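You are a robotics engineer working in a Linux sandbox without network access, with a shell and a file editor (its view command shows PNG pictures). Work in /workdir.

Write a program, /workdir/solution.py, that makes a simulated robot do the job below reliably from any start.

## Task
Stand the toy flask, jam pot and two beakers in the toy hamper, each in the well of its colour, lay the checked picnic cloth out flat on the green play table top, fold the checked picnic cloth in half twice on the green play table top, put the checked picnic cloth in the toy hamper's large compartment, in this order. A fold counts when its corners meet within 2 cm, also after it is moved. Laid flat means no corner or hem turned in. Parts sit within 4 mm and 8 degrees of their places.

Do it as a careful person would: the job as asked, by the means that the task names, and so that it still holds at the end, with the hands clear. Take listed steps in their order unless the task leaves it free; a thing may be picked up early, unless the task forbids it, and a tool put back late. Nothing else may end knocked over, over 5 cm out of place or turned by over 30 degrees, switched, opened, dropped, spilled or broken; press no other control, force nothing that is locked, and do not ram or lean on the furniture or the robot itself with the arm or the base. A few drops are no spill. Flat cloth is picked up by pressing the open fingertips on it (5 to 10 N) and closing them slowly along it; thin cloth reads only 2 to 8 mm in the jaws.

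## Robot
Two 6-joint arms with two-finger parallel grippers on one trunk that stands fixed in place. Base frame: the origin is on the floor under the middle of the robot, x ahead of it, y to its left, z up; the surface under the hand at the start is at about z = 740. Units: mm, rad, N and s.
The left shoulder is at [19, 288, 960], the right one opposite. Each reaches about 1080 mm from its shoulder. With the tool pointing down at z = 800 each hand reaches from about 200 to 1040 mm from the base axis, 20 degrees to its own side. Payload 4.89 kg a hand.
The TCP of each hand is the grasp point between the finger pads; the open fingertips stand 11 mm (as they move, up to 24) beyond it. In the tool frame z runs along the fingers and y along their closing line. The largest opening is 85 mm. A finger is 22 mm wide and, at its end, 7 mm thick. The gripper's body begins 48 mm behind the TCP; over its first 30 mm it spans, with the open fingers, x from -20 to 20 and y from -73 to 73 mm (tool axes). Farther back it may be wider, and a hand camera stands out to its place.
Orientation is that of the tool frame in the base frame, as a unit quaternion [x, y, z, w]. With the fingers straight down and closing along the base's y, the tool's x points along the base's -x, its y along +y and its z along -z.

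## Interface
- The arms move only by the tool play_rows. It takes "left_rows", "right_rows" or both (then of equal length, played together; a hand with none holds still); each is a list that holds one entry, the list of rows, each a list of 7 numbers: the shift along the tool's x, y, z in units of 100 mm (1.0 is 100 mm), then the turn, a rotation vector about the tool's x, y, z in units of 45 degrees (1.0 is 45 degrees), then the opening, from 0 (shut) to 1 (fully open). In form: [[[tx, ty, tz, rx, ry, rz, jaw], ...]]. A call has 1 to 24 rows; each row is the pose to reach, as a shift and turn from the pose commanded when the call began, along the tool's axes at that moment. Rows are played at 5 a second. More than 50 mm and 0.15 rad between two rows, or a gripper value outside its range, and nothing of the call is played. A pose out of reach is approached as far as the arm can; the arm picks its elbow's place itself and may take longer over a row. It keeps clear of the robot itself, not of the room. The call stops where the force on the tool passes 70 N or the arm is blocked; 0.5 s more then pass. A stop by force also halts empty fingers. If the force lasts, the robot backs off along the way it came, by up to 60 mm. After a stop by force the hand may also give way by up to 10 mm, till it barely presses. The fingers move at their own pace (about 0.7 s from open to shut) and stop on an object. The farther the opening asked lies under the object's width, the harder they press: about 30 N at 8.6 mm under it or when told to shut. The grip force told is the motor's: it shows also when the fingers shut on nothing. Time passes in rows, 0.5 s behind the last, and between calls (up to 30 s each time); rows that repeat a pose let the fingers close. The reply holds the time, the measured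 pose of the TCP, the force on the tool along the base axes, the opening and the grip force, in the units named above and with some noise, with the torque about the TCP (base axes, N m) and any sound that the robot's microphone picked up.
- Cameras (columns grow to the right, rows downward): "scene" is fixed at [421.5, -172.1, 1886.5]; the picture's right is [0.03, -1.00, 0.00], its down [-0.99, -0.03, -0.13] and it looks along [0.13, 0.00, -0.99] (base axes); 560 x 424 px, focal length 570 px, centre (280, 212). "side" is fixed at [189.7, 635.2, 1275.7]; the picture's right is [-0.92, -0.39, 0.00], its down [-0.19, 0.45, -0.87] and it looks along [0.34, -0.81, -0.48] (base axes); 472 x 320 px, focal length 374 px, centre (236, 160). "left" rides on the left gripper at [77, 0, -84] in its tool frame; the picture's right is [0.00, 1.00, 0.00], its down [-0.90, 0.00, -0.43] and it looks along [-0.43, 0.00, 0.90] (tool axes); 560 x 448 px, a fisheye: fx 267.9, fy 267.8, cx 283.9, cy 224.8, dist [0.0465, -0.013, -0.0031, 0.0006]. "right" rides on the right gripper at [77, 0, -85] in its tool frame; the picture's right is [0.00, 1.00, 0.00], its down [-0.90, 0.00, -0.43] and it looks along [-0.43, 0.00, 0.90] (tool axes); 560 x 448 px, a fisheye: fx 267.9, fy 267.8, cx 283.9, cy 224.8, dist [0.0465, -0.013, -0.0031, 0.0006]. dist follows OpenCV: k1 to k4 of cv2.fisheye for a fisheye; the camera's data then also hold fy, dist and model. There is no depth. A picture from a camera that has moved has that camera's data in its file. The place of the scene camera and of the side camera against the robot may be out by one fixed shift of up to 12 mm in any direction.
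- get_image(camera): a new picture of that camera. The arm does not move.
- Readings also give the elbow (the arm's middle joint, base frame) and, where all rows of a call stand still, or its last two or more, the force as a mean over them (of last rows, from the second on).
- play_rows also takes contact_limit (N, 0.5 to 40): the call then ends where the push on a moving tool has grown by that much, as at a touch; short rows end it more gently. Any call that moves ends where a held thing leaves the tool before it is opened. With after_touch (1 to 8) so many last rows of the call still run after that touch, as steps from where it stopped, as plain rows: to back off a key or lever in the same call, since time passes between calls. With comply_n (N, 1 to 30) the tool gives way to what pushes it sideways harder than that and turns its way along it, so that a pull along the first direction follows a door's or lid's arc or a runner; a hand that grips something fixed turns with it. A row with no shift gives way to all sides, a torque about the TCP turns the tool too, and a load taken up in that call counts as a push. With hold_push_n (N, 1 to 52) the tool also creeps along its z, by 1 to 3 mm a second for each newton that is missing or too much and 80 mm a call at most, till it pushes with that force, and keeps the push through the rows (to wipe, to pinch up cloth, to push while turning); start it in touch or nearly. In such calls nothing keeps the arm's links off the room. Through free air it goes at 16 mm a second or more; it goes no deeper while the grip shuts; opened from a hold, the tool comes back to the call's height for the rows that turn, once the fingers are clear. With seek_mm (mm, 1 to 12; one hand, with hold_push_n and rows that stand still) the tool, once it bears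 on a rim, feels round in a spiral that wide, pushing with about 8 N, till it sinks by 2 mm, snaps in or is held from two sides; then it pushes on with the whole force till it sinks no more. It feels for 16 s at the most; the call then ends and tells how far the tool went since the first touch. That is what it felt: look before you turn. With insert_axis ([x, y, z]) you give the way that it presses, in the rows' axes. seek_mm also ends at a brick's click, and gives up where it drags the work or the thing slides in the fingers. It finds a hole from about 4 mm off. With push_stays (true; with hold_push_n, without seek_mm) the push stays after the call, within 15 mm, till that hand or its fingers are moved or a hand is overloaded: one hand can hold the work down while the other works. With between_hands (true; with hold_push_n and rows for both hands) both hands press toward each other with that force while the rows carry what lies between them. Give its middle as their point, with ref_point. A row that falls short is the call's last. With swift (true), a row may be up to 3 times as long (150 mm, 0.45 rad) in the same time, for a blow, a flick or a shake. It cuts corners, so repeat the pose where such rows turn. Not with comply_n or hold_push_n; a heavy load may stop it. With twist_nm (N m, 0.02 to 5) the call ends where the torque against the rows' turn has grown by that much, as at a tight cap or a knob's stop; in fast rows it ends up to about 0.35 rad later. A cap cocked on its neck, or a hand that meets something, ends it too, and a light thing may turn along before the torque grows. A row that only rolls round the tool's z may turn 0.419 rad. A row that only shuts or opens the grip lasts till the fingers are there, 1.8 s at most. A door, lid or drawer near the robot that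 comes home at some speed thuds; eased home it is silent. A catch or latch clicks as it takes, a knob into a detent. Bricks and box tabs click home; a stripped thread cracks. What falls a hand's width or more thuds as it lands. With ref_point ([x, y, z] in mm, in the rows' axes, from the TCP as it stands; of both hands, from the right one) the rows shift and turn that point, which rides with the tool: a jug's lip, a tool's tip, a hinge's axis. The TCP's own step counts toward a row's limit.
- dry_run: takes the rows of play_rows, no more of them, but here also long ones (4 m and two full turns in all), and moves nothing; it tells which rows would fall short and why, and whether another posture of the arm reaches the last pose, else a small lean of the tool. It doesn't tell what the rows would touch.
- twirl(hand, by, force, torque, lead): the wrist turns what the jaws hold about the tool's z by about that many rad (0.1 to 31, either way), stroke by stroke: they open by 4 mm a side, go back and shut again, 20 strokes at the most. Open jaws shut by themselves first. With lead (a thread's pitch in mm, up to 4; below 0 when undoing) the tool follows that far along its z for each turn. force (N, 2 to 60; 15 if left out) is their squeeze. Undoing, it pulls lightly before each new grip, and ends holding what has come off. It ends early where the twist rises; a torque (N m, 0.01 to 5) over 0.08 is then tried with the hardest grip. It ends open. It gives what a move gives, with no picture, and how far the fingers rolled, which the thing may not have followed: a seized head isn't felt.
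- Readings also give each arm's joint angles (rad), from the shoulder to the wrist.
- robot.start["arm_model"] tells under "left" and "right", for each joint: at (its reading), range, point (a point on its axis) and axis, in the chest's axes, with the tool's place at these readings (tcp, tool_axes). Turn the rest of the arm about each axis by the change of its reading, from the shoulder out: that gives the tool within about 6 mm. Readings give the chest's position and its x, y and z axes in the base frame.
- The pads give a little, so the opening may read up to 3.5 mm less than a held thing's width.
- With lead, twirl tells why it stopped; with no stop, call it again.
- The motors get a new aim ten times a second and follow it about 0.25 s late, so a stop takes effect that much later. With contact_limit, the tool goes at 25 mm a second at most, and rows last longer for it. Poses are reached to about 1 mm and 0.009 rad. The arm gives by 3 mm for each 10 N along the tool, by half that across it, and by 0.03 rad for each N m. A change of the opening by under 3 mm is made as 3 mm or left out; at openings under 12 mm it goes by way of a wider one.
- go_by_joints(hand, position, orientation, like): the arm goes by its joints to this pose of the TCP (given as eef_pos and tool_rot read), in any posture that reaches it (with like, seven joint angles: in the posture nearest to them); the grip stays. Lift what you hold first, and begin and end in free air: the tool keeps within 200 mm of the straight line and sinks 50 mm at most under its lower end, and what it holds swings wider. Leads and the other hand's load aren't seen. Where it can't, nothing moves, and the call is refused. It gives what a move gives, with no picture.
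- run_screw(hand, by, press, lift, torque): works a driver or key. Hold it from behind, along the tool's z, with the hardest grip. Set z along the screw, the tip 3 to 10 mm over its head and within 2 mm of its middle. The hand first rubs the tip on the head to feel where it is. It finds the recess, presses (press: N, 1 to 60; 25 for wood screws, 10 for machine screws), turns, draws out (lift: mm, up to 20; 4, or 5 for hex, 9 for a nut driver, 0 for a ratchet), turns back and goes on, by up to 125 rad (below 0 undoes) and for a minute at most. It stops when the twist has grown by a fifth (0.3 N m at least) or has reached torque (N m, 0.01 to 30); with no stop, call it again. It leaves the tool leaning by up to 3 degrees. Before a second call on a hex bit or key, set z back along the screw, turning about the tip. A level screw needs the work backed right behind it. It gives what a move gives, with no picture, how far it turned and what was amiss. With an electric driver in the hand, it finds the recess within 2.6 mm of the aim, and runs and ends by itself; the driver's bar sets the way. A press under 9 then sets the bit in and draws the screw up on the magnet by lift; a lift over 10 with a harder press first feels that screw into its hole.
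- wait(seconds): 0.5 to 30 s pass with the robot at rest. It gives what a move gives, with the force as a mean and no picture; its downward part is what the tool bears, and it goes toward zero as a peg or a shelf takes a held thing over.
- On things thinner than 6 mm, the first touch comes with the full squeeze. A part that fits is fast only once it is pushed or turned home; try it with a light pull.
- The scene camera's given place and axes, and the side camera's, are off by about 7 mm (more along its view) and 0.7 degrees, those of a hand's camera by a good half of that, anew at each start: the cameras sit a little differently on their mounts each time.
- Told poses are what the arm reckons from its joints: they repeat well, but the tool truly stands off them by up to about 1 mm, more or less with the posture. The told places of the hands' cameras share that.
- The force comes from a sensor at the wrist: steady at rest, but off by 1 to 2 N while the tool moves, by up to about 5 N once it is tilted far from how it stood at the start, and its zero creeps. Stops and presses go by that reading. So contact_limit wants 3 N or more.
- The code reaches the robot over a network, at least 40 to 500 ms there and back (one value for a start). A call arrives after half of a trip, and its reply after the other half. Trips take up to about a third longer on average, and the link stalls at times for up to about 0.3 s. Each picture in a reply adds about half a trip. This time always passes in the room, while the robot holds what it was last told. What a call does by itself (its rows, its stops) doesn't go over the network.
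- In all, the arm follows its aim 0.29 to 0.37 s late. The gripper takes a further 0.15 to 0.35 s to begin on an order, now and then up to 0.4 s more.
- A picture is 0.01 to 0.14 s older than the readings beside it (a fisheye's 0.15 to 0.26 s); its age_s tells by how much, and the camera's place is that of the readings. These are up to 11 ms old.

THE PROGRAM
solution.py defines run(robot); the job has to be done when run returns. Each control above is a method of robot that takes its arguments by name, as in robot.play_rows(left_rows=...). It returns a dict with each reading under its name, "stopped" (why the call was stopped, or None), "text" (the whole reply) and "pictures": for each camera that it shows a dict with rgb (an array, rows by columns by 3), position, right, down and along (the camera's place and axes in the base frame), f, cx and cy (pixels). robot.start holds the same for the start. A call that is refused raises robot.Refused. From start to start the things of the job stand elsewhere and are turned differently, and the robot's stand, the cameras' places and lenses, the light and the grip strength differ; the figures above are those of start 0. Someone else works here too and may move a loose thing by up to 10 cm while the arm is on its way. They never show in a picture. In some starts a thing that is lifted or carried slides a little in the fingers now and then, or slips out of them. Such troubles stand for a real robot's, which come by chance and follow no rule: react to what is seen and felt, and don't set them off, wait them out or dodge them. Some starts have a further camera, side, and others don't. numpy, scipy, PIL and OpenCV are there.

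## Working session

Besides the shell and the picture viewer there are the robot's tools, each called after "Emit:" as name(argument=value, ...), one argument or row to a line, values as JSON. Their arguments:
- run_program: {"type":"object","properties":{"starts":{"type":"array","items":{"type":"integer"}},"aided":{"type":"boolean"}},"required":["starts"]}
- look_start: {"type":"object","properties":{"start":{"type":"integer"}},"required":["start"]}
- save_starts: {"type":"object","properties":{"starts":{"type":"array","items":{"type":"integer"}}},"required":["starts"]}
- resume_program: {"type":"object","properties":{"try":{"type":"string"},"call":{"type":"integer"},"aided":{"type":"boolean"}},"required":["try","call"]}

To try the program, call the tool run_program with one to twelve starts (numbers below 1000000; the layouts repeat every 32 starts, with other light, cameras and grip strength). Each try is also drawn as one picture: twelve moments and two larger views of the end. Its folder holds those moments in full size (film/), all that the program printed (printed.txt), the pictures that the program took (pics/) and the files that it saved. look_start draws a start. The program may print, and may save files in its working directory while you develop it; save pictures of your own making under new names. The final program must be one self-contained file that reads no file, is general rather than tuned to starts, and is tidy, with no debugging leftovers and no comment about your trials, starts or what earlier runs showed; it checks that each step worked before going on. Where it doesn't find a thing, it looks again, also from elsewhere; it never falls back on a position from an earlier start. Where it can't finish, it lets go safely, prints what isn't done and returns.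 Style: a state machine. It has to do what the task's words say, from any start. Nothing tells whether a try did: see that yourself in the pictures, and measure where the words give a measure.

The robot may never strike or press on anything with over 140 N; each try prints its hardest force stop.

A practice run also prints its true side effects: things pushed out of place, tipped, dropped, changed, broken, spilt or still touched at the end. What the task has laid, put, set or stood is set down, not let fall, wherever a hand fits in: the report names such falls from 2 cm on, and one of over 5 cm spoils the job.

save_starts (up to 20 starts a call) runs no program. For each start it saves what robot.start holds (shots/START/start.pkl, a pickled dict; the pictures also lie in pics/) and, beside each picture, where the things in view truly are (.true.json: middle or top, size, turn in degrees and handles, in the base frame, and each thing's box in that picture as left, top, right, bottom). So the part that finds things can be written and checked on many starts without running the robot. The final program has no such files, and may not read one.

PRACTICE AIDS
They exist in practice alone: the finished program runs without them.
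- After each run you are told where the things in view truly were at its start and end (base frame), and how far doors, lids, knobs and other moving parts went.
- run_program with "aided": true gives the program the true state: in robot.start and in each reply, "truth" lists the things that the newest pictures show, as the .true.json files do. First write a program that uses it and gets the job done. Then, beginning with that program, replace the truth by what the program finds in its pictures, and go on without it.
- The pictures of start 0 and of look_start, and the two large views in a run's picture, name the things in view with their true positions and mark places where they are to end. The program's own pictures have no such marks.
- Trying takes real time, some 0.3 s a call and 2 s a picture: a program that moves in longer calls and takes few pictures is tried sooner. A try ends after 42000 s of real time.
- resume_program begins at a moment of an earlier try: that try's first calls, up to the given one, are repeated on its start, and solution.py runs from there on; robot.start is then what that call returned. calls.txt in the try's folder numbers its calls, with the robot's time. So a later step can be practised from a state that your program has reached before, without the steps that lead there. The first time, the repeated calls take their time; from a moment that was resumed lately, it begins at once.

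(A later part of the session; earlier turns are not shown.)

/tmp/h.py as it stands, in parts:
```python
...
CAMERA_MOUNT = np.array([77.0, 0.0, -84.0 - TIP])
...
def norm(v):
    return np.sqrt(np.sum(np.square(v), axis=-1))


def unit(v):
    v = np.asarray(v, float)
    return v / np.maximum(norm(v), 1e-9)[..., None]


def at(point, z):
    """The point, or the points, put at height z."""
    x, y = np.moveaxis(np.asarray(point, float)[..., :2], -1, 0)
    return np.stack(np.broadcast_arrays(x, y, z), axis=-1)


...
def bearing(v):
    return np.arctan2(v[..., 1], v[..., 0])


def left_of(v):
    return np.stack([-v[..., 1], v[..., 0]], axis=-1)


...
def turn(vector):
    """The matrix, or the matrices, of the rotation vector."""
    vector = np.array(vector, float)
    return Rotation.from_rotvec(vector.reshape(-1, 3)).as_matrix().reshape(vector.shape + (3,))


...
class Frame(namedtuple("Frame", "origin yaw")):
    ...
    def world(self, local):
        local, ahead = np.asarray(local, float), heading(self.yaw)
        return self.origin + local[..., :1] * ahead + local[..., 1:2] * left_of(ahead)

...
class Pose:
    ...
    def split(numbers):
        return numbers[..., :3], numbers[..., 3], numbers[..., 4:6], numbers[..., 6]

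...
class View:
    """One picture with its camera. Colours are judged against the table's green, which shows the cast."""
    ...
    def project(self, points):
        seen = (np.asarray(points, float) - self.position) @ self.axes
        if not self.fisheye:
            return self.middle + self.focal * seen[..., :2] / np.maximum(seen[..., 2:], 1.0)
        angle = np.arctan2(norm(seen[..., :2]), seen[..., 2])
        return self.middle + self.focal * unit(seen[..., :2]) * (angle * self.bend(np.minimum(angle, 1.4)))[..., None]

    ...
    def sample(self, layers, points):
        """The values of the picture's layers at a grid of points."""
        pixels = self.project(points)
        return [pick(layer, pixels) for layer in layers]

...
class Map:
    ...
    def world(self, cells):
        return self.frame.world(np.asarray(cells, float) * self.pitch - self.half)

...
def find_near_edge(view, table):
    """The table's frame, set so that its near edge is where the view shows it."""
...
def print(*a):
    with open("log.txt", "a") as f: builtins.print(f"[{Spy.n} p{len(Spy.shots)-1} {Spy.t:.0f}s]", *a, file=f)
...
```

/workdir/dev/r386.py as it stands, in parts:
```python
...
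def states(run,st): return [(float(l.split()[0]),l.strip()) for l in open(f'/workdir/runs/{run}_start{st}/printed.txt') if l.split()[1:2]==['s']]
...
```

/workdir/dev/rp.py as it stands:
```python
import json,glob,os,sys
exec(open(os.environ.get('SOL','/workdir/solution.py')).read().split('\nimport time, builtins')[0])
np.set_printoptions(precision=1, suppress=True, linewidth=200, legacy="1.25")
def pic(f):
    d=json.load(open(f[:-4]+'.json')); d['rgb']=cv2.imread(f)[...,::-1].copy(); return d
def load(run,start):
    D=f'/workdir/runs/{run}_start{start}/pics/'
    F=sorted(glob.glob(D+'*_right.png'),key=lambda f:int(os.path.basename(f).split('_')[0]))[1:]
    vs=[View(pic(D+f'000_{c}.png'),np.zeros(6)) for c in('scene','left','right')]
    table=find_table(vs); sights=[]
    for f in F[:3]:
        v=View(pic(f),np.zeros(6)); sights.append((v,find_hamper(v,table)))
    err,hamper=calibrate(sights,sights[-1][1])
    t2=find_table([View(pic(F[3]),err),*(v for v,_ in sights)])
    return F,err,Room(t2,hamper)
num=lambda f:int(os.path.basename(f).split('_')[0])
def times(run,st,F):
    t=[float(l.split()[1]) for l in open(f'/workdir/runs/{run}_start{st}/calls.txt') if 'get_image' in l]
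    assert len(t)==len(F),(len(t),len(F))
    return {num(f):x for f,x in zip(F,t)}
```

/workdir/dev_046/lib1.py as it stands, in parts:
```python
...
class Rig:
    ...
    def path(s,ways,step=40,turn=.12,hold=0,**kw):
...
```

```bash
cd /workdir/dev; cat w2.py; ls ../runs | awk -F_start '{m=$2%32; if(m==2||m==22||m==28) print}' | tr '\n' ' '; echo; for r in $(ls ../runs | awk -F_start '{m=$2%32; if((m==2||m==22||m==28) && $1>=38) print}'); do echo == $r; grep -h -E "slide|slant|felt|While|END|edge " ../runs/$r/log.txt 2>/dev/null | cut -c1-170 | head -24; done
```

```text
exec(open('r353.py').read().split("if __name__")[0])
for hx,hy in ((500,-117),(500,83),(600,-17),(600,83),(650,-167),(650,33),(650,83),(700,-17),(700,83),(750,-17),(750,33),(750,83),(800,83),(850,33)):
    j=Job.__new__(Job); j.room=room=Room(Frame(np.array([hx+75.,hy-268]),0.),Frame(np.array([hx,hy*1.]),0.)); room.stood=list(TOYS); j.cloth_steps_done=2
    half=np.array([148,74.]); corners=(half+(0,4))*list(product((-1,1),repeat=2))+(half[0]-18.5-250,0); o=[]
    for y in (15,0,-20,-40,-70):
        c,r,d=j.next_route(Strip.of(corners+(0,y)))
        o.append("%d:%.2f"%(y,c)+("/d%d g%s"%(d,hg(room,LEFT,r.land[-1][LEFT]).split()[0]) if r else ''))
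    print(hx,hy,'  '.join(o),flush=True)
004_start2 006_start22 007_start2 007_start22 014_start2 015_start2 017_start2 028_start2 035_start2 037_start2 038_start2 039_start34 040_start66 041_start98 042_start2 043_start130 044_start162 044_start182 045_start252 046_start130 046_start252 048_start374 048_start380 048_start386 
== 038_start2
[64 p25 114s] While trying to see how the cloth lies: stopped in row 7 (right hand): the force on the tool passed its limit at 70 N (the readings are from after the stop)
[77 p30 141s] felt left True x 322.4 off -1.1 [-1.4, 0.7, 0.5]
[79 p30 143s] felt right True x 313.8 off -7.3 [1.0, -0.1, 0.7]
== 039_start34
[382 p118 954s] edge [ 320. -185.] overhang [-236.8 -235.9] None
[382 p118 954s] slide [-88.5   0. ] [147.9 -26.7] 1.56 ['0 0 0 0 0 0', '0 0 0 0 0 0']
[391 p121 980s] edge [ 323.7 -185. ] overhang [-3.3 -8.3] None
[391 p121 980s] slide [-118.7   -1.1] [25.3 -0.1] 0.03 ['0 0', '0 0']
[401 p125 1001s] edge [ 322.8 -185. ] overhang [16.6 18.9] [300.7 302.6]
[406 p126 1014s] felt left True x 322.5 off -0.7 [-0.8, 2.9, 0.9]
[408 p126 1018s] felt right True x 312.2 off -0.3 [-1.9, 0.3, -0.2]
[417 p130 1030s] While trying to fold the cloth in half again: the jaws have missed a layer of the cloth
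[423 p132 1042s] edge [ 323.1 -185. ] overhang [32. -8.] None
[423 p132 1042s] slide [-98.9   0. ] [-24.1 -12.6] -0.02 ['0 0', '0 0']
[430 p134 1062s] edge [ 323.6 -185. ] overhang [11.7  5.7] None
[430 p134 1062s] slide [-88.7   0. ] [-20.7  -0.8] -0.01 ['0 0', '0 0']
[438 p137 1083s] edge [ 323.7 -185. ] overhang [ -9.7 -12.5] None
[438 p137 1083s] slide [-120.2   -0.1] [30.6 -0.2] 0.01 ['0 0', '0 0']
[446 p140 1103s] edge [ 323.7 -185. ] overhang [18.1 18.2] [296.9 300.2]
[451 p141 1115s] felt left True x 322.3 off -1.8 [-0.3, 2.1, 1.2]
[453 p141 1119s] felt right True x 312.6 off -0.7 [-2.2, 0.2, 0.2]
== 040_start66
[144 p43 348s] edge [ 325. -185.] overhang [-240.  -234.9] None
[144 p43 348s] slide [-90.8   0. ] [152.  -25.7] 1.55 ['0 0 0 0 0 0', '0 0 0 0 0 0']
[300 p76 797s] edge [ 326.4 -185. ] overhang [-225.3 -224.9] None
[300 p76 797s] slide [-90.2   0. ] [138.7 -25.9] -1.57 ['0 0 0 0 0 0', '0 0 0 0 0 0']
[307 p78 820s] edge [ 327.9 -185. ] overhang [ -9.9 -10. ] None
[307 p78 820s] slide [-120.2   -0.5] [29.5  0.1] 0.01 ['0 0', '0 0']
[313 p80 838s] edge [ 326. -185.] overhang [18.1 15.5] [298.9 298.3]
[318 p81 851s] felt left True x 322.3 off -4.3 [-0.3, 0.8, -0.1]
[320 p81 854s] felt right True x 312.3 off -3.2 [0.4, 0.8, 0.3]
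[328 p85 864s] While trying to fold the cloth in half again: stopped in row 6 (right hand): the held thing left the tool; the commanded pose is now the measured one
[336 p87 879s] edge [ 325. -185.] overhang [3.7 4.2] None
[336 p87 879s] slide [-98.1   0. ] [-15.9   3.1] 0.01 ['0 0', '0 0']
[342 p89 897s] edge [ 325.3 -185. ] overhang [-2.5 -2.5] None
[342 p89 897s] slide [-94.   0.] [-9.5  0. ] -0.01 ['0 0', '0 0']
[348 p91 916s] edge [ 327.9 -185. ] overhang [-5.9 -4.4] None
[348 p91 916s] slide [-122.7   -1.9] [24.6  0.1] -0.01 ['0 0', '0 0']
[354 p93 933s] edge [ 320.3 -184.9] overhang [14.1  6.9] [292.7 294.6]
[354 p93 933s] slide [-118.     3.9] [ 9.  -0.3] 0.01 ['0 0', '0 0']
[360 p95 950s] edge [ 326.2 -185. ] overhang [20.9 27.1] [292.7 294.6]
[360 p95 950s] edge [ 326.2 -185. ] overhang [20.9 27.1] [292.7 294.6]
[360 p95 950s] slide [-98.6   0. ] [-21.3  -1. ] -0.05 ['0 0', '1 0']
[366 p97 968s] edge [ 325.9 -185. ] overhang [-2.5 -2.5] None
[366 p97 968s] slide [-93.4   0. ] [-9.5 -1.6] -0.02 ['0 0', '0 0']
[372 p99 986s] edge [ 326.7 -185. ] overhang [-4.7 -5.2] None
== 041_start98
[106 p34 228s] While trying to lay the cloth out flat: the left hand fell short of its pose
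[207 p58 486s] edge [ 323.9 -185. ] overhang [-238.  -237.3] None
[207 p58 486s] slide [-88.7   0. ] [149.4 -26.4] -1.58 ['0 0 0 0 0 0', '0 0 0 0 0 0']
[214 p60 509s] edge [ 325.4 -185. ] overhang [ -9.5 -13. ] None
[214 p60 509s] slide [-119.4   -2.2] [30.8 -0.3] 0.02 ['0 0', '0 0']
[220 p62 525s] edge [ 325.6 -185. ] overhang [19.6 19.1] [305.2 295.2]
[225 p63 537s] felt left True x 321.9 off -4.3 [1.8, 1.8, -2.5]
[227 p63 540s] felt right True x 312.5 off -2.7 [0.7, -0.6, -0.8]
[366 p102 880s] edge [ 325.6 -185. ] overhang [-238.4 -237.2] None
[366 p102 880s] slide [-88.7   0. ] [149.9 -26.9] 1.56 ['0 0 0 0 0 0', '0 0 0 0 0 0']
[373 p104 902s] edge [ 325.4 -185. ] overhang [-12.3 -12.7] None
[373 p104 902s] slide [-118.9   -0.5] [32.  -0.3] -0.01 ['0 0', '0 0']
[379 p106 918s] edge [ 325.5 -185. ] overhang [18.4 18.7] [303.2 299.3]
[384 p107 930s] felt left True x 322.0 off -4.0 [2.0, 0.7, -3.7]
[386 p107 934s] felt right True x 312.5 off -2.5 [0.6, -1.0, -1.2]
[395 p111 945s] While trying to fold the cloth in half again: the jaws have missed a layer of the cloth
[399 p112 954s] edge [ 325.4 -185. ] overhang [ 7.4 -2.3] None
[399 p112 954s] slide [-102.4    0. ] [-14.8 -10.3] 0.04 ['0 1', '0 0']
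[405 p114 972s] edge [ 325.4 -185. ] overhang [7.2 3.5] None
[405 p114 972s] slide [-93.6   0. ] [-17.3  -0.4] -0.01 ['0 0', '0 0']
[411 p116 990s] edge [ 325.2 -185. ] overhang [-2.5 -2.5] None
[411 p116 990s] slide [-88.9   0. ] [-9.5 -0.2] -0.01 ['0 0', '0 0']
[417 p118 1008s] edge [ 325.3 -185. ] overhang [-14.5 -15.6] None
[417 p118 1008s] slide [-121.2    2.6] [34.5 -0.3] -0.0 ['0 0', '0 0']
== 042_start2
[10 p4 20s] slant [(1.0, 0.2, -2.9), (0.8, -0.45, 0.5)]
[13 p4 29s] While trying to stand the toys in their wells: the left hand fell short of its pose
[17 p5 39s] slant [(1.0, 0.2, -2.9), (0.8, -0.45, 0.5)]
[17 p5 39s] While trying to stand the toys in their wells: there is no free way for the hands
[20 p6 44s] slant [(1.0, 0.2, -2.9), (0.8, -0.45, 0.5)]
[20 p6 44s] While trying to stand the toys in their wells: there is no free way for the hands
[23 p7 49s] slant [(1.0, 0.2, -2.9), (0.8, -0.45, 0.5)]
[23 p7 49s] While trying to stand the toys in their wells: there is no free way for the hands
[26 p8 54s] slant [(1.0, 0.2, -2.9), (0.8, -0.45, 0.5)]
[26 p8 54s] While trying to stand the toys in their wells: there is no free way for the hands
[29 p9 59s] slant [(1.0, 0.2, -2.9), (0.8, -0.45, 0.5)]
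[29 p9 59s] While trying to stand the toys in their wells: there is no free way for the hands
[32 p10 64s] slant [(1.0, 0.2, -2.9), (0.8, -0.45, 0.5)]
[32 p10 64s] While trying to stand the toys in their wells: there is no free way for the hands
[35 p11 69s] slant [(1.0, 0.2, -2.9), (0.8, -0.45, 0.5)]
[35 p11 69s] While trying to stand the toys in their wells: there is no free way for the hands
[38 p12 74s] slant [(1.0, 0.2, -2.9), (0.8, -0.45, 0.5)]
[38 p12 74s] While trying to stand the toys in their wells: there is no free way for the hands
[41 p13 79s] slant [(1.0, 0.2, -2.9), (0.8, -0.45, 0.5)]
[41 p13 79s] While trying to stand the toys in their wells: there is no free way for the hands
[44 p14 84s] slant [(1.0, 0.2, -2.9), (0.8, -0.45, 0.5)]
[44 p14 84s] While trying to stand the toys in their wells: there is no free way for the hands
[47 p15 89s] slant [(1.0, 0.2, -2.9), (0.8, -0.45, 0.5)]
[47 p15 89s] While trying to stand the toys in their wells: there is no free way for the hands
== 043_start130
[338 p90 858s] edge [ 325.5 -185. ] overhang [-234.4 -239.1] None
[338 p90 858s] slide [-90.3 -20. ] [151.8  -5.4] -1.56 ['0 0 0 0 0 0', '0 0 0 0 0 0']
[345 p92 886s] edge [ 325.6 -185. ] overhang [-11.3 -11.9] None
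[345 p92 886s] slide [-120.6  -21.1] [31.1 -0. ] 0.0 ['0 0', '0 0']
[351 p94 903s] edge [ 325.9 -185. ] overhang [15.3 15.7] [296.8 299. ]
[351 p94 903s] slant [(0.7, 0.2, -2.9), (0.8, -0.45, 0.4)]
[356 p95 916s] felt left True x 330.7 off -0.9 [0.5, 1.0, -2.0]
[358 p95 920s] felt right True x 306.6 off 2.3 [-3.5, -0.9, 1.7]
[360 p95 923s] While trying to fold the cloth in half again: stopped in row 3 (right hand): the force on the tool passed its limit at 70 N (the readings are from after th
[364 p96 932s] edge [ 326. -185.] overhang [15.  14.8] [296.8 299. ]
[364 p96 932s] slant [(0.7, 0.2, -2.9), (0.8, -0.45, 0.4)]
[369 p97 946s] felt left True x 330.7 off -0.9 [-0.3, 1.1, -2.0]
[371 p97 950s] felt right True x 306.7 off 2.3 [-3.0, -0.8, 1.7]
[373 p97 952s] While trying to fold the cloth in half again: stopped in row 3 (right hand): the force on the tool passed its limit at 90 N (the readings are from after th
[377 p98 962s] edge [ 325.7 -185. ] overhang [15.  14.4] [296.8 299. ]
[377 p98 962s] slant [(0.7, 0.2, -2.9), (0.8, -0.45, 0.4)]
[382 p99 975s] felt left True x 330.6 off -0.7 [-0.2, 1.3, -2.0]
[384 p99 979s] felt right True x 306.8 off 2.7 [-3.4, -1.1, 1.6]
[386 p99 982s] While trying to fold the cloth in half again: stopped in row 6 (right hand): the force on the tool passed its limit at 158 N (the readings are from after t
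== 044_start162
[64 p25 122s] While trying to lay the cloth out flat: stopped in row 4 (right hand): the held thing left the tool; the commanded pose is now the measured one
[177 p48 448s] While trying to see how the cloth lies: the left hand fell short of its pose
[253 p69 666s] edge [ 321.8 -185. ] overhang [-236.  -234.7] None
[253 p69 666s] slide [-89.9 -20. ] [148.9  -7.8] 1.56 ['0 0 0 0 0 0', '0 0 0 0 0 0']
[260 p71 694s] edge [ 323.8 -185. ] overhang [-8.5 -9. ] None
[260 p71 694s] slide [-119.7  -22.8] [28.3 -0.2] -0.01 ['0 0', '0 0']
[266 p73 712s] edge [ 324.1 -185. ] overhang [18.5 18.8] [298.4 300.8]
[266 p73 712s] slant [(0.9, 0.2, -3.0), (0.8, -0.4, -0.0)]
[271 p74 727s] felt left True x 331.2 off 2.0 [-1.1, 2.7, -5.4]
[273 p74 731s] felt right True x 316.8 off 0.0 [0.5, 1.8, 0.5]
[299 p85 779s] edge [ 324.1 -185. ] overhang [-134.6 -137.6] None
[299 p85 779s] slide [-164.2    0. ] [123.7 -34.7] 0.03 ['0 0']
[305 p87 795s] edge [ 322.9 -185. ] overhang [-17.8 -14.7] None
[305 p87 795s] slide [-204.3   -0.9] [44.2 -0.4] -0.03 ['0 0']
[311 p89 808s] edge [ 322.8 -185. ] overhang [26.  27.4] [146. 149.]
[313 p90 812s] slant [(0.8, 0.2, 0.2), (0.8, -0.4, -0.0)]
[317 p91 823s] felt left True x 331.2 off 2.6 [-1.5, 1.5, -4.6]
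[319 p91 827s] felt right True x 317.2 off 1.5 [0.8, 2.1, 0.1]
[335 p98 860s] END 595,148,6 590,162,6 590,164,5 592,148,8 open 0.26 top 31 [0.89, 0.83, 0.76, 0.88] share 0.25 [144. 141. 152. 147.] unev 9.2 [-3.6 -2.4]
== 044_start182
[172 p51 412s] edge [ 323.7 -185. ] overhang [-238.  -235.2] None
[172 p51 412s] slide [-90.2   0. ] [151.4 -15.8] -1.58 ['0 0 0 0 0 0', '0 0 0 0 0 0']
[179 p53 440s] edge [ 327. -185.] overhang [-9.2 -8.4] None
[179 p53 440s] slide [-119.6   -3.1] [28.3  0. ] -0.0 ['0 0', '0 0']
[187 p56 459s] edge [ 326.6 -185. ] overhang [18.7 18.4] [299.9 299.8]
[187 p56 459s] slant [(0.9, 0.2, -2.9), (0.8, -0.4, 0.0)]
[192 p57 472s] felt left True x 330.3 off -0.8 [-2.0, -0.7, 1.9]
[194 p57 475s] felt right True x 316.6 off -3.6 [-0.4, -0.5, 0.4]
[220 p68 520s] edge [ 326.6 -185. ] overhang [-129.3 -137.4] None
[220 p68 520s] slide [-163.    0.] [121.2  -7.9] 0.06 ['0 0']
[226 p70 536s] edge [ 325.9 -185. ] overhang [-15.  -14.9] None
[226 p70 536s] slide [-203.2   -0. ] [43.   0.1] 0.0 ['0 0']
[232 p72 548s] edge [ 326. -185.] overhang [26.8 26.1] [150.6 148.6]
[234 p73 552s] slant [(0.9, 0.2, 0.2), (0.8, -0.4, 0.0)]
[238 p74 562s] felt left True x 330.6 off -0.2 [-2.0, -0.9, 1.2]
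[240 p74 565s] felt right True x 315.8 off -3.7 [0.0, 0.1, -0.7]
[256 p81 596s] END 590,174,7 594,166,11 595,163,10 591,171,9 open 0.26 top 16 [0.87, 0.81, 0.77, 0.87] share 0.25 [143. 143. 144. 147.] unev 5.0 [-7.1 10.9]
== 045_start252
[82 p29 201s] While trying to lay the cloth out flat: the cloth has slipped out of the jaws
[183 p51 520s] While trying to lay the cloth out flat: the left hand fell short of its pose
[302 p81 888s] edge [ 326.8 -185. ] overhang [-225.1 -225.1] None
[302 p81 888s] slide [-89.3 -20. ] [139.6  -5.1] -1.56 ['0 0 0 0 0 0', '0 0 0 0 0 0']
[309 p83 918s] edge [ 327.2 -185. ] overhang [ -9.3 -14. ] None
[309 p83 918s] slide [-118.9  -17.3] [31.1  0.1] 0.03 ['0 0', '0 0']
[317 p86 940s] edge [ 326.7 -185. ] overhang [17.9 17.4] [301.4 301.2]
[317 p86 940s] slant [(0.9, 0.2, -2.9), (0.8, -0.4, 0.0)]
[322 p87 955s] felt left True x 330.4 off -0.9 [1.4, -1.1, 1.1]
[324 p87 959s] felt right True x 317.0 off -3.3 [0.7, -0.5, 0.6]
[350 p98 1011s] edge [ 326.7 -185. ] overhang [-137.4 -149.2] None
[350 p98 1011s] slide [-163.1    0. ] [131.1 -27.9] 0.08 ['0 0']
[356 p100 1029s] edge [ 325.9 -185. ] overhang [-15.3 -14.9] None
[356 p100 1029s] slide [-203.2    1.1] [43.1  0.1] 0.0 ['0 0']
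[362 p102 1043s] edge [ 325.9 -185. ] overhang [25.7 27.1] [150.3 148.9]
[364 p103 1047s] slant [(0.9, 0.2, 0.2), (0.8, -0.4, 0.0)]
[368 p104 1059s] felt left True x 330.2 off -0.4 [2.3, -0.3, 1.0]
[370 p104 1062s] felt right True x 316.8 off -2.7 [0.1, -0.4, -0.5]
[386 p111 1098s] END 594,177,6 588,163,18 608,162,9 580,177,16 open 0.27 top 21 [0.92, 0.88, 0.8, 0.89] share 0.27 [143. 140. 161. 154.] unev 17.5 [1.3 8.7]
== 046_start130
[133 p39 320s] While trying to lay the cloth out flat: the left hand fell short of its pose
[138 p40 340s] While trying to lay the cloth out flat: the left hand fell short of its pose
== 046_start252
[121 p38 323s] While trying to lay the cloth out flat: the left hand fell short of its pose
[206 p54 580s] While trying to see how the cloth lies: there is no free way for the hands
[207 p54 583s] While letting go: there is no free way for the hands
[207 p54 583s] While trying to see how the cloth lies: there is no free way for the hands
[207 p54 583s] While letting go: there is no free way for the hands
[207 p54 583s] While trying to see how the cloth lies: there is no free way for the hands
[207 p54 583s] While letting go: there is no free way for the hands
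[207 p54 583s] While trying to see how the cloth lies: there is no free way for the hands
[207 p54 583s] While letting go: there is no free way for the hands
[207 p54 583s] While trying to see how the cloth lies: there is no free way for the hands
[207 p54 583s] While letting go: there is no free way for the hands
[207 p54 583s] While trying to see how the cloth lies: there is no free way for the hands
[207 p54 583s] While letting go: there is no free way for the hands
[207 p54 583s] While trying to see how the cloth lies: there is no free way for the hands
[207 p54 583s] While letting go: there is no free way for the hands
[207 p54 583s] While trying to see how the cloth lies: there is no free way for the hands
[207 p54 583s] While letting go: there is no free way for the hands
[207 p54 583s] While trying to see how the cloth lies: there is no free way for the hands
[207 p54 583s] While letting go: there is no free way for the hands
[207 p54 583s] While letting go: there is no free way for the hands
== 048_start374
== 048_start380
== 048_start386
```

```bash
cd /workdir/dev; cat p2_vision.py | sed -n 1,134p
```

```text
# ---------------------------------------------------------------------------------------- pictures

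TABLE_CHROMA = np.array([-0.20, -0.14])
OWN_FINGERS = np.array([(0, 448), (70, 328), (125, 322), (165, 266), (206, 266), (206, 335), (188, 355), (215, 392),
                        (353, 392), (380, 355), (362, 335), (362, 266), (403, 266), (443, 322), (498, 328), (560, 440),
                        (560, 448)], np.int32)


def pick(layer, pixels, blend=cv2.INTER_LINEAR):
    """The layer's values at a row or a grid of pixels."""
    if not pixels.size:
        return np.zeros(pixels.shape[:-1] + layer.shape[2:])
    grid = pixels.reshape(len(pixels), -1, 2).astype(np.float32)
    return cv2.remap(np.asarray(layer, np.float32), grid, None, blend).reshape(pixels.shape[:-1] + layer.shape[2:])


class View:
    """One picture with its camera. Colours are judged against the table's green, which shows the cast."""

    def __init__(self, picture, mount_error):
        self.picture = picture
        self.fisheye = picture.get("model") == "fisheye"
        self.focal = np.array([picture["f"], picture.get("fy", picture["f"])])
        self.middle = np.array([picture["cx"], picture["cy"]]) - 0.5
        self.remount(mount_error)
        self.rgb = np.asarray(picture["rgb"], np.float32)
        self.log = np.log(cv2.GaussianBlur(self.rgb, (0, 0), 0.7) + 4)
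        red, blue = self.log[..., 0] - self.log[..., 1], self.log[..., 2] - self.log[..., 1]
        self.green = (red + blue < -0.17) & (red < -0.02) & (blue < -0.02)
        cast = [np.median(c[self.green]) for c in (red, blue)] - TABLE_CHROMA if self.green.sum() > 2000 else (0, 0)
        self.red, self.blue = red - np.float32(cast[0]), blue - np.float32(cast[1])
        self.white = ramp(self.red + self.blue, -0.22, -0.12) * ramp(-np.hypot(self.red, self.blue), -0.36, -0.24)
        self.clear = np.ones(red.shape, np.float32)
        if self.fisheye:
            self.clear = cv2.circle(0 * self.clear, tuple(int(c) for c in self.middle), 290, 1, -1)
            cv2.fillPoly(self.clear, [OWN_FINGERS], 0)

    def remount(self, error):
        """Corrects the camera's told place by a shift and a turn in its own axes."""
        axes = np.column_stack([self.picture[name] for name in ("right", "down", "along")])
        self.position = np.asarray(self.picture["position"]) + axes @ error[:3]
        self.axes = axes @ turn(error[3:])

    def bend(self, angle):
        return np.polyval([*self.picture["dist"][::-1], 1.0], angle ** 2)

    def project(self, points):
        seen = (np.asarray(points, float) - self.position) @ self.axes
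        if not self.fisheye:
            return self.middle + self.focal * seen[..., :2] / np.maximum(seen[..., 2:], 1.0)
        angle = np.arctan2(norm(seen[..., :2]), seen[..., 2])
        return self.middle + self.focal * unit(seen[..., :2]) * (angle * self.bend(np.minimum(angle, 1.4)))[..., None]

    def on_level(self, pixels, z):
        """The points at height z that the pixels show."""
        flat = (np.asarray(pixels, float) - self.middle) / self.focal
        if self.fisheye:
            angle = norm(flat)
            for _ in range(6):
                angle = norm(flat) / self.bend(angle)
            flat = unit(flat) * np.tan(np.minimum(angle, 1.5))[..., None]
        rays = at(flat, 1.0) @ self.axes.T
        return self.position + rays * ((z - self.position[2]) / np.minimum(rays[..., 2:], -1e-3))

    def sample(self, layers, points):
        """The values of the picture's layers at a grid of points."""
        pixels = self.project(points)
        return [pick(layer, pixels) for layer in layers]

    def colour(self, name):
        """How surely, from 0 to 1, each pixel has the named colour."""
        red, blue = self.red, self.blue
        if name == "blue":
            return ramp(blue - red, 0.25, 0.55) * ramp(-red, 0.05, 0.15) * ramp(blue, 0.0, 0.15)
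        if name == "yellow":
            return ramp(-blue, 0.33, 0.55) * ramp(red, -0.08, 0.0)
        if name == "purple":
            return ramp(blue, 0.1, 0.3) * ramp(red, -0.02, 0.06) * ramp(blue - red, 0.0, 0.08)
        if name == "straw":
            return ramp(red, -0.08, -0.02) * ramp(red, 0.35, 0.25) * ramp(-blue, 0.07, 0.14) * ramp(-blue, 0.6, 0.45)
        if name == "pink":
            return ramp(red, 0.05, 0.25) * ramp(blue - 0.22 * red, -0.02, 0.04) * ramp(red - blue, -0.04, 0.04)
        return ramp(red, 0.25, 0.45) * ramp(0.22 * red - np.abs(blue), -0.02, 0.04)


class Map:
    """A grid of points on a level; rows run along the frame's x and columns along its y."""

    def __init__(self, frame, half, pitch, z=TABLE_Z):
        self.frame, self.half, self.pitch = frame, np.asarray(half, float), pitch
        x, y = (np.arange(-h, h + pitch / 2, pitch) for h in self.half)
        self.points = at(frame.world(np.stack(np.meshgrid(x, y, indexing="ij"), axis=-1)), z)

    def world(self, cells):
        return self.frame.world(np.asarray(cells, float) * self.pitch - self.half)

    def cells(self, points):
        return (self.frame.local(points) + self.half) / self.pitch


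def find_rectangle(votes, grid, half, turns):
    """The frame of the rectangle of that size that gathers the most votes on the grid, or None."""
    size = tuple(int(2 * length / grid.pitch) | 1 for length in half[::-1])
    middle = tuple((np.array(votes.shape[::-1]) - 1) / 2)
    best = (0.2, None)
    for degrees in turns:
        turned = cv2.warpAffine(votes, cv2.getRotationMatrix2D(middle, -degrees, 1), votes.shape[::-1])
        scores = cv2.GaussianBlur(cv2.blur(turned, size, borderType=cv2.BORDER_CONSTANT), (0, 0), 1.5)
        _, score, _, cell = cv2.minMaxLoc(scores)
        if score > best[0]:
            frame = Frame(grid.world(middle[::-1]), grid.frame.yaw + np.radians(degrees))
            best = (score, Frame(frame.world((np.array(cell) - middle)[::-1] * grid.pitch), frame.yaw))
    return best[1]


def find_table(views):
    """The frame in the middle of the green table top, or None."""
    grid = Map(Frame(np.array([750.0, 0.0]), 0.0), (750, 1100), 5.0)
    green, clear = np.max([view.sample([view.green * view.clear, view.clear], grid.points) for view in views], axis=0)
    return find_rectangle(2 * green - clear, grid, TABLE_HALF, np.arange(-30, 31, 1.0))


def find_near_edge(view, table):
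    """The table's frame, set so that its near edge is where the view shows it."""
    grid = Map(Frame(table.world((-TABLE_HALF[0], table.local(view.position)[1])), table.yaw), (18, 240), 1.0)
    green, clear = view.sample([view.green, view.clear], grid.points)
    crisp = np.flatnonzero((green[:5].max(axis=0) < 0.5) & (green[-5:].min(axis=0) > 0.5) & (clear.min(axis=0) > 0.5))
    if len(crisp) < 100 or np.ptp(crisp) < 200:
        return table
    edge = grid.world(np.column_stack([np.sum(1 - green[:, crisp], axis=0) - 0.5, crisp]))
    along, point = cv2.fitLine(edge.astype(np.float32), cv2.DIST_HUBER, 0, 0.01, 0.01).reshape(2, 2).astype(float)
    seen = Frame(point, table.yaw + wrap(2 * (bearing(along) - table.yaw) - np.pi) / 2)
    return Frame(seen.world((TABLE_HALF[0], -table.local(point)[1])), seen.yaw)
```

```bash
cd /workdir/dev; cat > fd.py <<'E'
import re,glob,sys
def calls(d): return [(int(l.split()[0]),float(l.split()[1]),l.split()[3]) for l in open(d+'/calls.txt')]
for d in ('044_start162','044_start182','045_start252','043_start130'):
    d='/workdir/runs/'+d; C=calls(d); t={n:x for n,x,_ in C}
    for l in open(d+'/log.txt'):
        m=re.match(r'\[(\d+) p.*felt (\w+) (\w+) x (\S+) off (\S+)',l)
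        if m: n=int(m[1]); print(d[-12:],m[2],m[3],m[4],m[5],'dur %.1f next %.1f then %.1f'%(t[n]-t[n-1],t[n+1]-t[n],t[n+2]-t[n+1]))
for d in sorted(glob.glob('/workdir/runs/04[78]_*')):
    C=calls(d); L=open(d+'/printed.txt').read().split('\n')
    for i,l in enumerate(L):
        if ' s  ' in l and ('again' in l or 'put the cloth in' in l):
            t0=float(l.split()[0]); K=[k for k,c in enumerate(C) if c[1]>t0+.6 and c[2]=='get_image']
            k=K[0] if 'again' in l else K[1]
            print(d[-12:],int(t0),'F' if 'again' in l else 'P',' '.join('%.1f'%(C[q+1][1]-C[q][1]) for q in range(k,min(k+7,len(C)-1))),L[i+1][-38:] if 'While' in L[i+1] else '')
E
python3 fd.py
```

```text
044_start162 left True 331.2 2.0 dur 3.1 next 1.1 then 2.7
044_start162 right True 316.8 0.0 dur 2.7 next 1.2 then 2.9
044_start162 left True 331.2 2.6 dur 3.1 next 1.1 then 3.0
044_start162 right True 317.2 1.5 dur 3.0 next 1.2 then 3.1
044_start182 left True 330.3 -0.8 dur 2.5 next 1.0 then 1.9
044_start182 right True 316.6 -3.6 dur 1.9 next 1.0 then 2.8
044_start182 left True 330.6 -0.2 dur 2.6 next 1.0 then 1.8
044_start182 right True 315.8 -3.7 dur 1.8 next 1.1 then 3.0
045_start252 left True 330.4 -0.9 dur 2.6 next 1.3 then 2.2
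045_start252 right True 317.0 -3.3 dur 2.2 next 1.3 then 3.1
045_start252 left True 330.2 -0.4 dur 2.7 next 1.3 then 2.3
045_start252 right True 316.8 -2.7 dur 2.3 next 1.3 then 3.5
043_start130 left True 330.7 -0.9 dur 2.5 next 1.0 then 3.0
043_start130 right True 306.6 2.3 dur 3.0 next 1.1 then 1.2
043_start130 left True 330.7 -0.9 dur 2.5 next 1.0 then 3.1
043_start130 right True 306.7 2.3 dur 3.1 next 1.0 then 1.2
043_start130 left True 330.6 -0.7 dur 2.7 next 1.0 then 3.1
043_start130 right True 306.8 2.7 dur 3.1 next 1.0 then 1.7
047_start320 414 F 1.8 2.0 0.9 2.3 0.9 2.7 2.7 
047_start320 494 P 1.9 2.3 0.8 2.5 0.8 2.9 2.7 
047_start323 415 F 1.8 2.2 0.8 2.3 0.9 2.6 2.7 
047_start323 496 P 1.8 2.1 0.9 2.4 0.9 2.8 2.7 
047_start326 637 F 1.8 2.3 0.9 2.8 0.9 2.7 2.7 
047_start326 1072 F 1.8 2.8 0.9 2.9 0.9 2.7 2.7 
047_start326 1155 P 1.8 2.8 0.9 2.8 0.9 2.9 2.7 
047_start326 1876 F 1.9 2.4 0.9 2.8 0.8 2.6 2.7 
047_start326 2865 F 1.8 2.6 0.9 2.8 0.9 2.7 2.7 
047_start326 2947 P 1.8 2.7 0.9 2.8 0.9 2.9 2.7 
047_start329 1133 F 4.7 1.3 3.0 2.1 2.0 1.2 3.3 
047_start329 1594 F 1.8 2.6 0.9 2.6 0.8 2.7 2.7 
047_start329 1676 P 1.7 2.7 0.9 2.6 0.8 2.9 2.7 
047_start332 1010 F 1.7 2.5 0.9 2.6 0.9 2.6 2.7 
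047_start332 1089 P 1.8 2.7 0.8 2.6 0.9 2.8 3.3 
047_start335 3526 F 1.8 2.4 0.9 2.4 1.0 2.7 2.8 
047_start338 442 F 1.9 2.6 0.9 2.6 1.0 2.7 2.8 
047_start338 526 P 1.9 2.7 1.0 2.8 0.9 3.0 2.7 
047_start344 836 F 1.8 2.9 0.9 2.5 0.9 2.5 2.7 
047_start344 925 P 1.8 2.5 0.9 2.3 0.8 2.7 3.3 
047_start344 2439 F 2.7 3.1 0.9 2.7 0.9 2.5 2.6 
047_start344 2528 P 1.7 2.7 0.9 2.6 0.9 2.7 3.2 
047_start344 3529 F 1.8 3.0 0.9 2.6 0.9 2.5 2.6 
047_start344 3616 P 1.8 2.8 0.9 2.5 0.8 2.9 3.3 
047_start347 809 F 1.9 2.1 0.9 2.3 1.0 2.7 2.7 
047_start347 891 P 2.0 2.3 1.0 2.5 0.9 2.9 2.8 
047_start350 2018 F 2.0 2.7 1.2 2.5 1.3 2.9 2.8 
047_start350 2106 P 5.4 0.2 2.1 2.7 1.1 2.9 1.1 
047_start353 440 F 2.1 2.8 1.1 2.9 1.1 2.9 2.9 
047_start353 529 P 5.0 0.2 2.1 2.7 1.1 3.0 1.1 
048_start356 617 F 2.0 2.6 1.1 2.6 1.1 2.9 2.9 
048_start356 707 P 2.1 2.7 1.1 2.7 1.1 3.1 2.9 
048_start359 447 F 1.9 2.4 1.0 2.5 1.0 2.8 2.8 
048_start359 533 P 1.9 2.5 1.0 2.7 1.0 3.0 2.8 
048_start362 625 F 2.0 2.4 1.0 2.6 1.0 2.7 2.8 
048_start362 710 P 1.9 2.5 1.0 2.6 1.0 3.1 2.8 
048_start365 720 F 2.2 2.5 1.2 2.7 1.2 2.9 3.0 
048_start365 1407 F 2.2 2.5 1.2 2.7 1.2 2.9 3.0 
048_start365 1499 P 2.2 2.6 1.1 2.7 1.2 3.2 3.0 
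048_start368 468 F 1.8 2.2 0.9 2.6 1.0 2.7 2.7 
048_start368 549 P 1.8 2.6 0.9 2.7 1.0 2.9 3.4 
048_start371 1475 F 1.8 3.2 0.9 4.1 0.9 2.8 2.7 
048_start371 1948 F 1.9 2.7 1.2 3.9 1.0 2.7 2.7 
048_start371 2046 P 1.4 1.2 4.4 2.3 0.1 2.9 0.1 nger has come down on the table's edge
048_start371 2073 P 1.5 1.2 4.3 2.4 0.1 3.3 0.0 nger has come down on the table's edge
048_start371 2091 P 1.9 1.4 0.9 2.2 0.9 2.9 2.8 
048_start371 2782 F 1.4 1.0 5.5 1.8 2.3 0.1 6.4 nger has come down on the table's edge
048_start371 2802 F 1.4 0.9 5.6 1.7 2.5 0.1 6.4 nger has come down on the table's edge
048_start371 2822 F 1.5 0.9 5.6 1.7 2.3 0.1 5.9 nger has come down on the table's edge
048_start371 3537 F 1.8 1.4 1.0 2.2 1.0 2.9 2.7 
048_start371 4062 F 1.8 1.2 1.0 2.1 1.0 2.7 2.7 
048_start371 4165 P 1.4 0.9 4.4 2.3 0.1 2.8 0.1 nger has come down on the table's edge
048_start371 4192 P 1.4 0.9 4.4 2.3 0.1 4.2 0.1 nger has come down on the table's edge
048_start371 4241 P 1.4 1.2 4.3 2.4 0.1 3.8 0.0 nger has come down on the table's edge
048_start371 4559 F 6.3 1.7 1.3 0.9 5.6 1.7 2.4 nger has come down on the table's edge
048_start371 4579 F 6.6 1.8 0.1 1.4 1.0 5.5 1.8 nger has come down on the table's edge
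048_start371 4599 F 1.4 1.0 5.5 1.8 2.3 0.1 5.8 nger has come down on the table's edge
048_start371 4965 F 1.5 1.1 5.6 1.7 2.3 0.2 6.6 nger has come down on the table's edge
048_start371 4985 F 1.8 1.4 0.9 2.2 0.9 2.7 2.8  jaws have missed a layer of the cloth
048_start371 5059 F 1.9 1.4 5.5 1.8 2.3 0.1 5.8 nger has come down on the table's edge
048_start371 5931 F 1.8 2.9 0.9 4.2 0.9 2.7 2.7  jaws have missed a layer of the cloth
048_start374 710 F 2.1 2.4 1.2 1.9 1.2 2.9 3.0 
048_start374 800 P 5.1 0.4 2.2 2.5 1.2 2.2 1.2 
048_start377 1370 F 1.8 2.2 0.9 2.1 0.9 2.7 2.7 
048_start377 1449 P 1.8 2.5 0.9 2.3 0.9 2.9 3.3 
048_start380 637 F 2.1 2.7 1.2 2.5 1.2 3.0 3.0 
048_start383 629 F 4.5 1.4 3.4 2.2 2.1 1.4 3.4 
048_start383 713 P 1.9 2.9 1.0 2.8 1.0 3.0 2.8 
048_start386 482 F 1.8 2.7 0.9 3.1 0.9 1.1 2.1 n half again: a hand has met the table
048_start386 513 F 1.8 2.6 0.9 3.1 0.9 1.7 5.6 commanded pose is now the measured one
048_start386 541 F 1.8 2.8 0.9 3.3 0.9 1.6 2.3 n half again: a hand has met the table
048_start389 1975 F 5.3 1.4 3.6 2.3 1.9 1.5 3.2 
048_start389 2062 P 2.3 2.5 1.1 2.5 1.0 3.0 2.9 
```

```bash
cd /workdir/dev; cat > r386b.py <<'E'
exec(open('r386.py').read().split("if __name__")[0])
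CAM=np.array([[0,1,0],[-0.902,0,-0.431],[-0.431,0,0.902]]).T
def pose_of(f):
    d=json.load(open(f[:-4]+'.json')); A=np.column_stack([d[k] for k in('right','down','along')]); R=A@CAM.T
    tip=np.array(d['position'])-R@(CAMERA_MOUNT+(0,0,-1)); lean=unit(R[:2,2])*np.arccos(-R[2,2]); yaw=bearing(-turn(at(left_of(lean),0.))@R[:,0])
    return tip,yaw,lean
for run,st in (('048',386),('048',374),('048',380)):
    F,err,room=load(run,st); T=times(run,st,F)
    for t,l in states(run,st):
        if 'again' in l:
            f=[f for f in F if T[num(f)]>t+.6][0]; tip,yaw,lean=pose_of(f); print(st,t,os.path.basename(f),tip,'%.2f'%yaw,'lean %.2f aslant %.2f'%(norm(lean),np.arcsin(unit(lean)[0])))
print()
F,err,room=load('048',371); T=times('048',371,F); print(err,room.table)
S=states('048',371); tab=room.table
for f in F[20:]:
    t=T[num(f)]; nxt=[l for tt,l in S if abs(tt-t)<.7]
    if not nxt: continue
    v=View(pic(f),err); new=find_near_edge(v,tab)
    if any(w in nxt[0] for w in('slide','again','put the')): print(os.path.basename(f),int(t),'same' if new is tab else 'new ',new.world((-250,0)),'%.3f'%new.yaw,v.position.round(),nxt[0][8:30])
    tab=new
E
python3 r386b.py
```

```text
386 482.0 231_right.png [ 306.8 -261.   768.3] 0.00 lean 0.80 aslant -0.40
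386 513.0 246_right.png [ 306.3 -259.1  764.8] 0.00 lean 0.70 aslant -0.56
386 541.0 260_right.png [ 306.1 -259.1  765.2] -0.00 lean 0.70 aslant -0.55
374 710.0 300_right.png [ 310.1 -256.3  769.6] -0.00 lean 0.79 aslant -0.40
380 637.0 277_right.png [ 307.  -256.5  768.8] -0.00 lean 0.80 aslant -0.39

[ 1.2  1.6 -8.  -0.   0.  -0. ] Frame(origin=array([ 675., -185.]), yaw=0.0)
585_right.png 1427 same [ 417.5 -184.5] -0.081 [ 570. -127. 1107.] slide the folded cloth
593_right.png 1454 same [ 417.5 -184.5] -0.081 [ 522. -239. 1106.] slide the folded cloth
600_right.png 1475 same [ 417.5 -184.5] -0.081 [ 530. -241. 1106.] fold the cloth in half
627_right.png 1540 new  [ 433.9 -185.3] -0.011 [ 540. -151. 1106.] slide the folded cloth
633_right.png 1553 new  [ 436.8 -185.4] -0.007 [ 461. -194. 1106.] slide the folded cloth
763_right.png 1906 same [ 419.5 -184.9] -0.069 [ 573. -124. 1106.] slide the folded cloth
770_right.png 1931 same [ 419.5 -184.9] -0.069 [ 529. -218. 1107.] slide the folded cloth
776_right.png 1948 same [ 419.5 -184.9] -0.069 [ 532. -217. 1106.] fold the cloth in half
802_right.png 2007 same [ 419.5 -184.9] -0.069 [ 592. -128. 1106.] slide the folded cloth
808_right.png 2021 new  [ 427.7 -185.4] -0.047 [ 455. -193. 1106.] slide the folded cloth
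814_right.png 2034 new  [ 433.1 -185.6] -0.023 [ 466. -193. 1107.] slide the folded cloth
820_right.png 2045 new  [ 431.4 -185.6] -0.021 [ 471. -191. 1106.] put the cloth in the h
829_right.png 2063 new  [ 427.8 -185.5] -0.040 [ 447. -189. 1106.] slide the folded cloth
835_right.png 2073 new  [ 427.5 -185.5] -0.044 [ 462. -190. 1106.] put the cloth in the h
845_right.png 2091 new  [ 429.1 -185.5] -0.032 [ 442. -190. 1106.] put the cloth in the h
1074_right.png 2725 same [ 418.5 -185.1] -0.073 [ 574. -119. 1106.] slide the folded cloth
1081_right.png 2749 same [ 418.5 -185.1] -0.073 [ 558. -203. 1106.] slide the folded cloth
1087_right.png 2766 same [ 418.5 -185.1] -0.073 [ 562. -203. 1107.] slide the folded cloth
1093_right.png 2781 same [ 418.5 -185.1] -0.073 [ 554. -204. 1106.] fold the cloth in half
1102_right.png 2802 same [ 418.5 -185.1] -0.073 [ 547. -205. 1106.] fold the cloth in half
1111_right.png 2822 same [ 418.5 -185.1] -0.073 [ 546. -206. 1106.] fold the cloth in half
1328_right.png 3493 same [ 425.9 -185.5] -0.019 [ 579. -116. 1106.] slide the folded cloth
1335_right.png 3520 new  [ 431.1 -185.6] -0.031 [ 534. -213. 1106.] slide the folded cloth
1341_right.png 3536 new  [ 430.4 -185.6] -0.030 [ 541. -212. 1107.] fold the cloth in half
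1367_right.png 3591 same [ 430.4 -185.6] -0.030 [ 600. -117. 1107.] slide the folded cloth
1373_right.png 3605 new  [ 430.8 -185.6] -0.033 [ 465. -192. 1107.] slide the folded cloth
1526_right.png 4001 same [ 423.8 -185.3] -0.051 [ 577. -122. 1107.] slide the folded cloth
1533_right.png 4024 new  [ 431.1 -185.7] -0.031 [ 534. -214. 1106.] slide the folded cloth
1539_right.png 4045 new  [ 431.1 -185.7] -0.030 [ 544. -214. 1106.] slide the folded cloth
1545_right.png 4062 new  [ 430.5 -185.7] -0.031 [ 542. -215. 1108.] fold the cloth in half
1570_right.png 4117 same [ 430.5 -185.7] -0.031 [ 604. -129. 1106.] slide the folded cloth
1576_right.png 4131 new  [ 440.  -185.8] 0.013 [ 466. -189. 1107.] slide the folded cloth
1583_right.png 4142 new  [ 447.3 -185.6] 0.044 [ 476. -174. 1107.] slide the folded cloth
1589_right.png 4154 new  [ 447.9 -185.6] 0.043 [ 482. -184. 1106.] slide the folded cloth
1595_right.png 4164 new  [ 445.7 -185.7] 0.041 [ 481. -185. 1106.] put the cloth in the h
1604_right.png 4181 new  [ 444.4 -185.8] 0.038 [ 458. -185. 1106.] slide the folded cloth
1610_right.png 4191 new  [ 445.  -185.7] 0.040 [ 474. -186. 1107.] put the cloth in the h
1619_right.png 4208 new  [ 449.1 -185.6] 0.065 [ 455. -185. 1107.] slide the folded cloth
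1625_right.png 4220 new  [ 446.7 -185.7] 0.038 [ 480. -183. 1106.] slide the folded cloth
1631_right.png 4231 new  [ 445.3 -185.8] 0.039 [ 482. -183. 1107.] slide the folded cloth
1637_right.png 4241 new  [ 450.  -185.5] 0.062 [ 478. -183. 1107.] put the cloth in the h
1738_right.png 4516 new  [ 452.6 -185.4] 0.070 [ 588. -127. 1106.] slide the folded cloth
1745_right.png 4543 new  [ 444.7 -185.8] 0.033 [ 555. -200. 1106.] slide the folded cloth
1751_right.png 4559 same [ 444.7 -185.8] 0.033 [ 557. -199. 1106.] fold the cloth in half
1759_right.png 4579 new  [ 449.  -185.7] 0.054 [ 535. -203. 1107.] fold the cloth in half
1768_right.png 4599 new  [ 443.1 -186. ] 0.029 [ 537. -202. 1107.] fold the cloth in half
1879_right.png 4905 same [ 423.5 -186.2] -0.004 [ 577. -124. 1106.] slide the folded cloth
1886_right.png 4929 same [ 423.5 -186.2] -0.004 [ 535. -208. 1106.] slide the folded cloth
1891_right.png 4948 new  [ 430.8 -186.2] -0.029 [ 541. -212. 1106.] slide the folded cloth
1897_right.png 4964 new  [ 431.6 -186.2] -0.031 [ 544. -210. 1106.] fold the cloth in half
1906_right.png 4985 new  [ 430.5 -186.2] -0.030 [ 528. -210. 1107.] fold the cloth in half
1922_right.png 5021 new  [ 431.3 -186.2] -0.031 [ 528. -210. 1106.] slide the folded cloth
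1928_right.png 5042 new  [ 431.9 -186.2] -0.031 [ 544. -213. 1106.] slide the folded cloth
1934_right.png 5058 new  [ 431.3 -186.2] -0.031 [ 545. -215. 1105.] fold the cloth in half
2104_right.png 5599 same [ 426.6 -186.2] -0.018 [ 580. -116. 1105.] slide the folded cloth
2196_right.png 5867 same [ 420.4 -186.1] -0.066 [ 570. -130. 1108.] slide the folded cloth
2203_right.png 5891 new  [ 428.3 -186.6] -0.043 [ 529. -220. 1106.] slide the folded cloth
2209_right.png 5911 new  [ 430.1 -186.7] -0.028 [ 533. -221. 1106.] slide the folded cloth
2216_right.png 5931 new  [ 430.6 -186.7] -0.029 [ 534. -223. 1106.] fold the cloth in half
2233_right.png 5971 same [ 430.6 -186.7] -0.029 [ 522. -219. 1106.] slide the folded cloth
2239_right.png 5991 new  [ 431.7 -186.7] -0.031 [ 527. -220. 1106.] slide the folded cloth
2246_right.png 6014 new  [ 431.  -186.7] -0.031 [ 531. -221. 1106.] slide the folded cloth
```

```bash
cd /workdir/dev; cat > g371.py <<'E'
exec(open('rp.py').read())
F,err,room=load('048',371)
D='/workdir/runs/048_start371/pics/'
rows=[]
for n in (600,814,1589):
    v=View(pic(D+f'{n}_right.png'),err); im=v.rgb.astype(np.uint8)[...,::-1].copy()
    P=v.project(at(np.array([(425,y) for y in range(-500,150,10)]),740))
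    m=cv2.cvtColor((v.green*255).astype(np.uint8),cv2.COLOR_GRAY2BGR)
    for p in P: cv2.circle(m,tuple(int(c) for c in p),1,(0,0,255),-1)
    rows.append(np.vstack([im,m]))
    for y in (-400,-300,-60,0):
        pts=at(np.array([[(x,y) for x in range(405,470,5)]]),740); L=v.sample([v.log[...,0]-v.log[...,1],v.log[...,2]-v.log[...,1],v.log[...,1]],pts)
        print(n,y,'r',(L[0][0]*100).round().astype(int),'b',(L[1][0]*100).round().astype(int))
cv2.imwrite('m.png',np.hstack(rows))
E
python3 g371.py
```

```text
600 -400 r [  8   7   8   6  -6  -6  -5  -6  -7  -9  -9 -11 -11] b [-12 -13 -12 -13 -12  -7  -7  -8  -9 -10 -11 -12 -13]
600 -300 r [11 13  9  6  5  3 -1 -1 11 16  3  1 15] b [-16 -13  -9  -7  -9  -9  -6  -7 -10 -10  -8  -8  -9]
600 -60 r [ 7  7  7  7  2 -5 -6 -7 -6 -7 -7 -8 -8] b [-8 -8 -8 -9 -9 -7 -8 -8 -8 -9 -9 -9 -9]
600 0 r [  7   8   7   8   2  -6  -7  -9 -10 -11 -12 -14 -13] b [-11 -11 -11 -10 -11  -9  -9 -11 -12 -13 -14 -16 -17]
814 -400 r [ 9  8  8  4 -8 -4 -4 -5 -5 -6 -7 -8 -9] b [-10 -11 -11 -14 -12  -7  -6  -7  -8  -9 -10 -11 -12]
814 -300 r [11 12 10  9 -7 -5 -5 -5 -6 -7 -8 -8 -9] b [-16 -15 -18 -18 -11  -6  -6  -7  -8  -8  -9 -10 -10]
814 -60 r [  9  10   9   8   0  -5  -5  -7  -7  -8  -8  -9 -10] b [-13 -13 -13 -14 -11  -7  -7  -8  -8 -10 -10 -10 -12]
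814 0 r [  9   9   9   8   1  -7  -8  -9 -10 -11 -13 -14 -15] b [-11 -12 -12 -12 -12  -9 -10 -10 -11 -13 -14 -16 -17]
1589 -400 r [ 8  8  8  6 -6 -5 -5 -6 -7 -7 -8 -8 -9] b [-11 -10 -11 -12 -12  -8  -8  -8  -9 -10 -11 -11 -12]
1589 -300 r [12 11 11  9 -5 -6 -6 -7 -7 -8 -8 -9 -9] b [-16 -17 -18 -18 -11  -8  -7  -8  -8  -9  -9 -10 -11]
1589 -60 r [ 9  8  8  8  0 -6 -6 -6 -7 -7 -7 -8 -9] b [-13 -14 -13 -14 -12  -8  -8  -7  -8  -9  -9 -10 -10]
1589 0 r [  9   9   8   8   2  -5  -6  -8  -9 -11 -12 -14 -14] b [-11 -11 -11 -12 -11  -7  -8 -10 -11 -13 -14 -15 -17]
```

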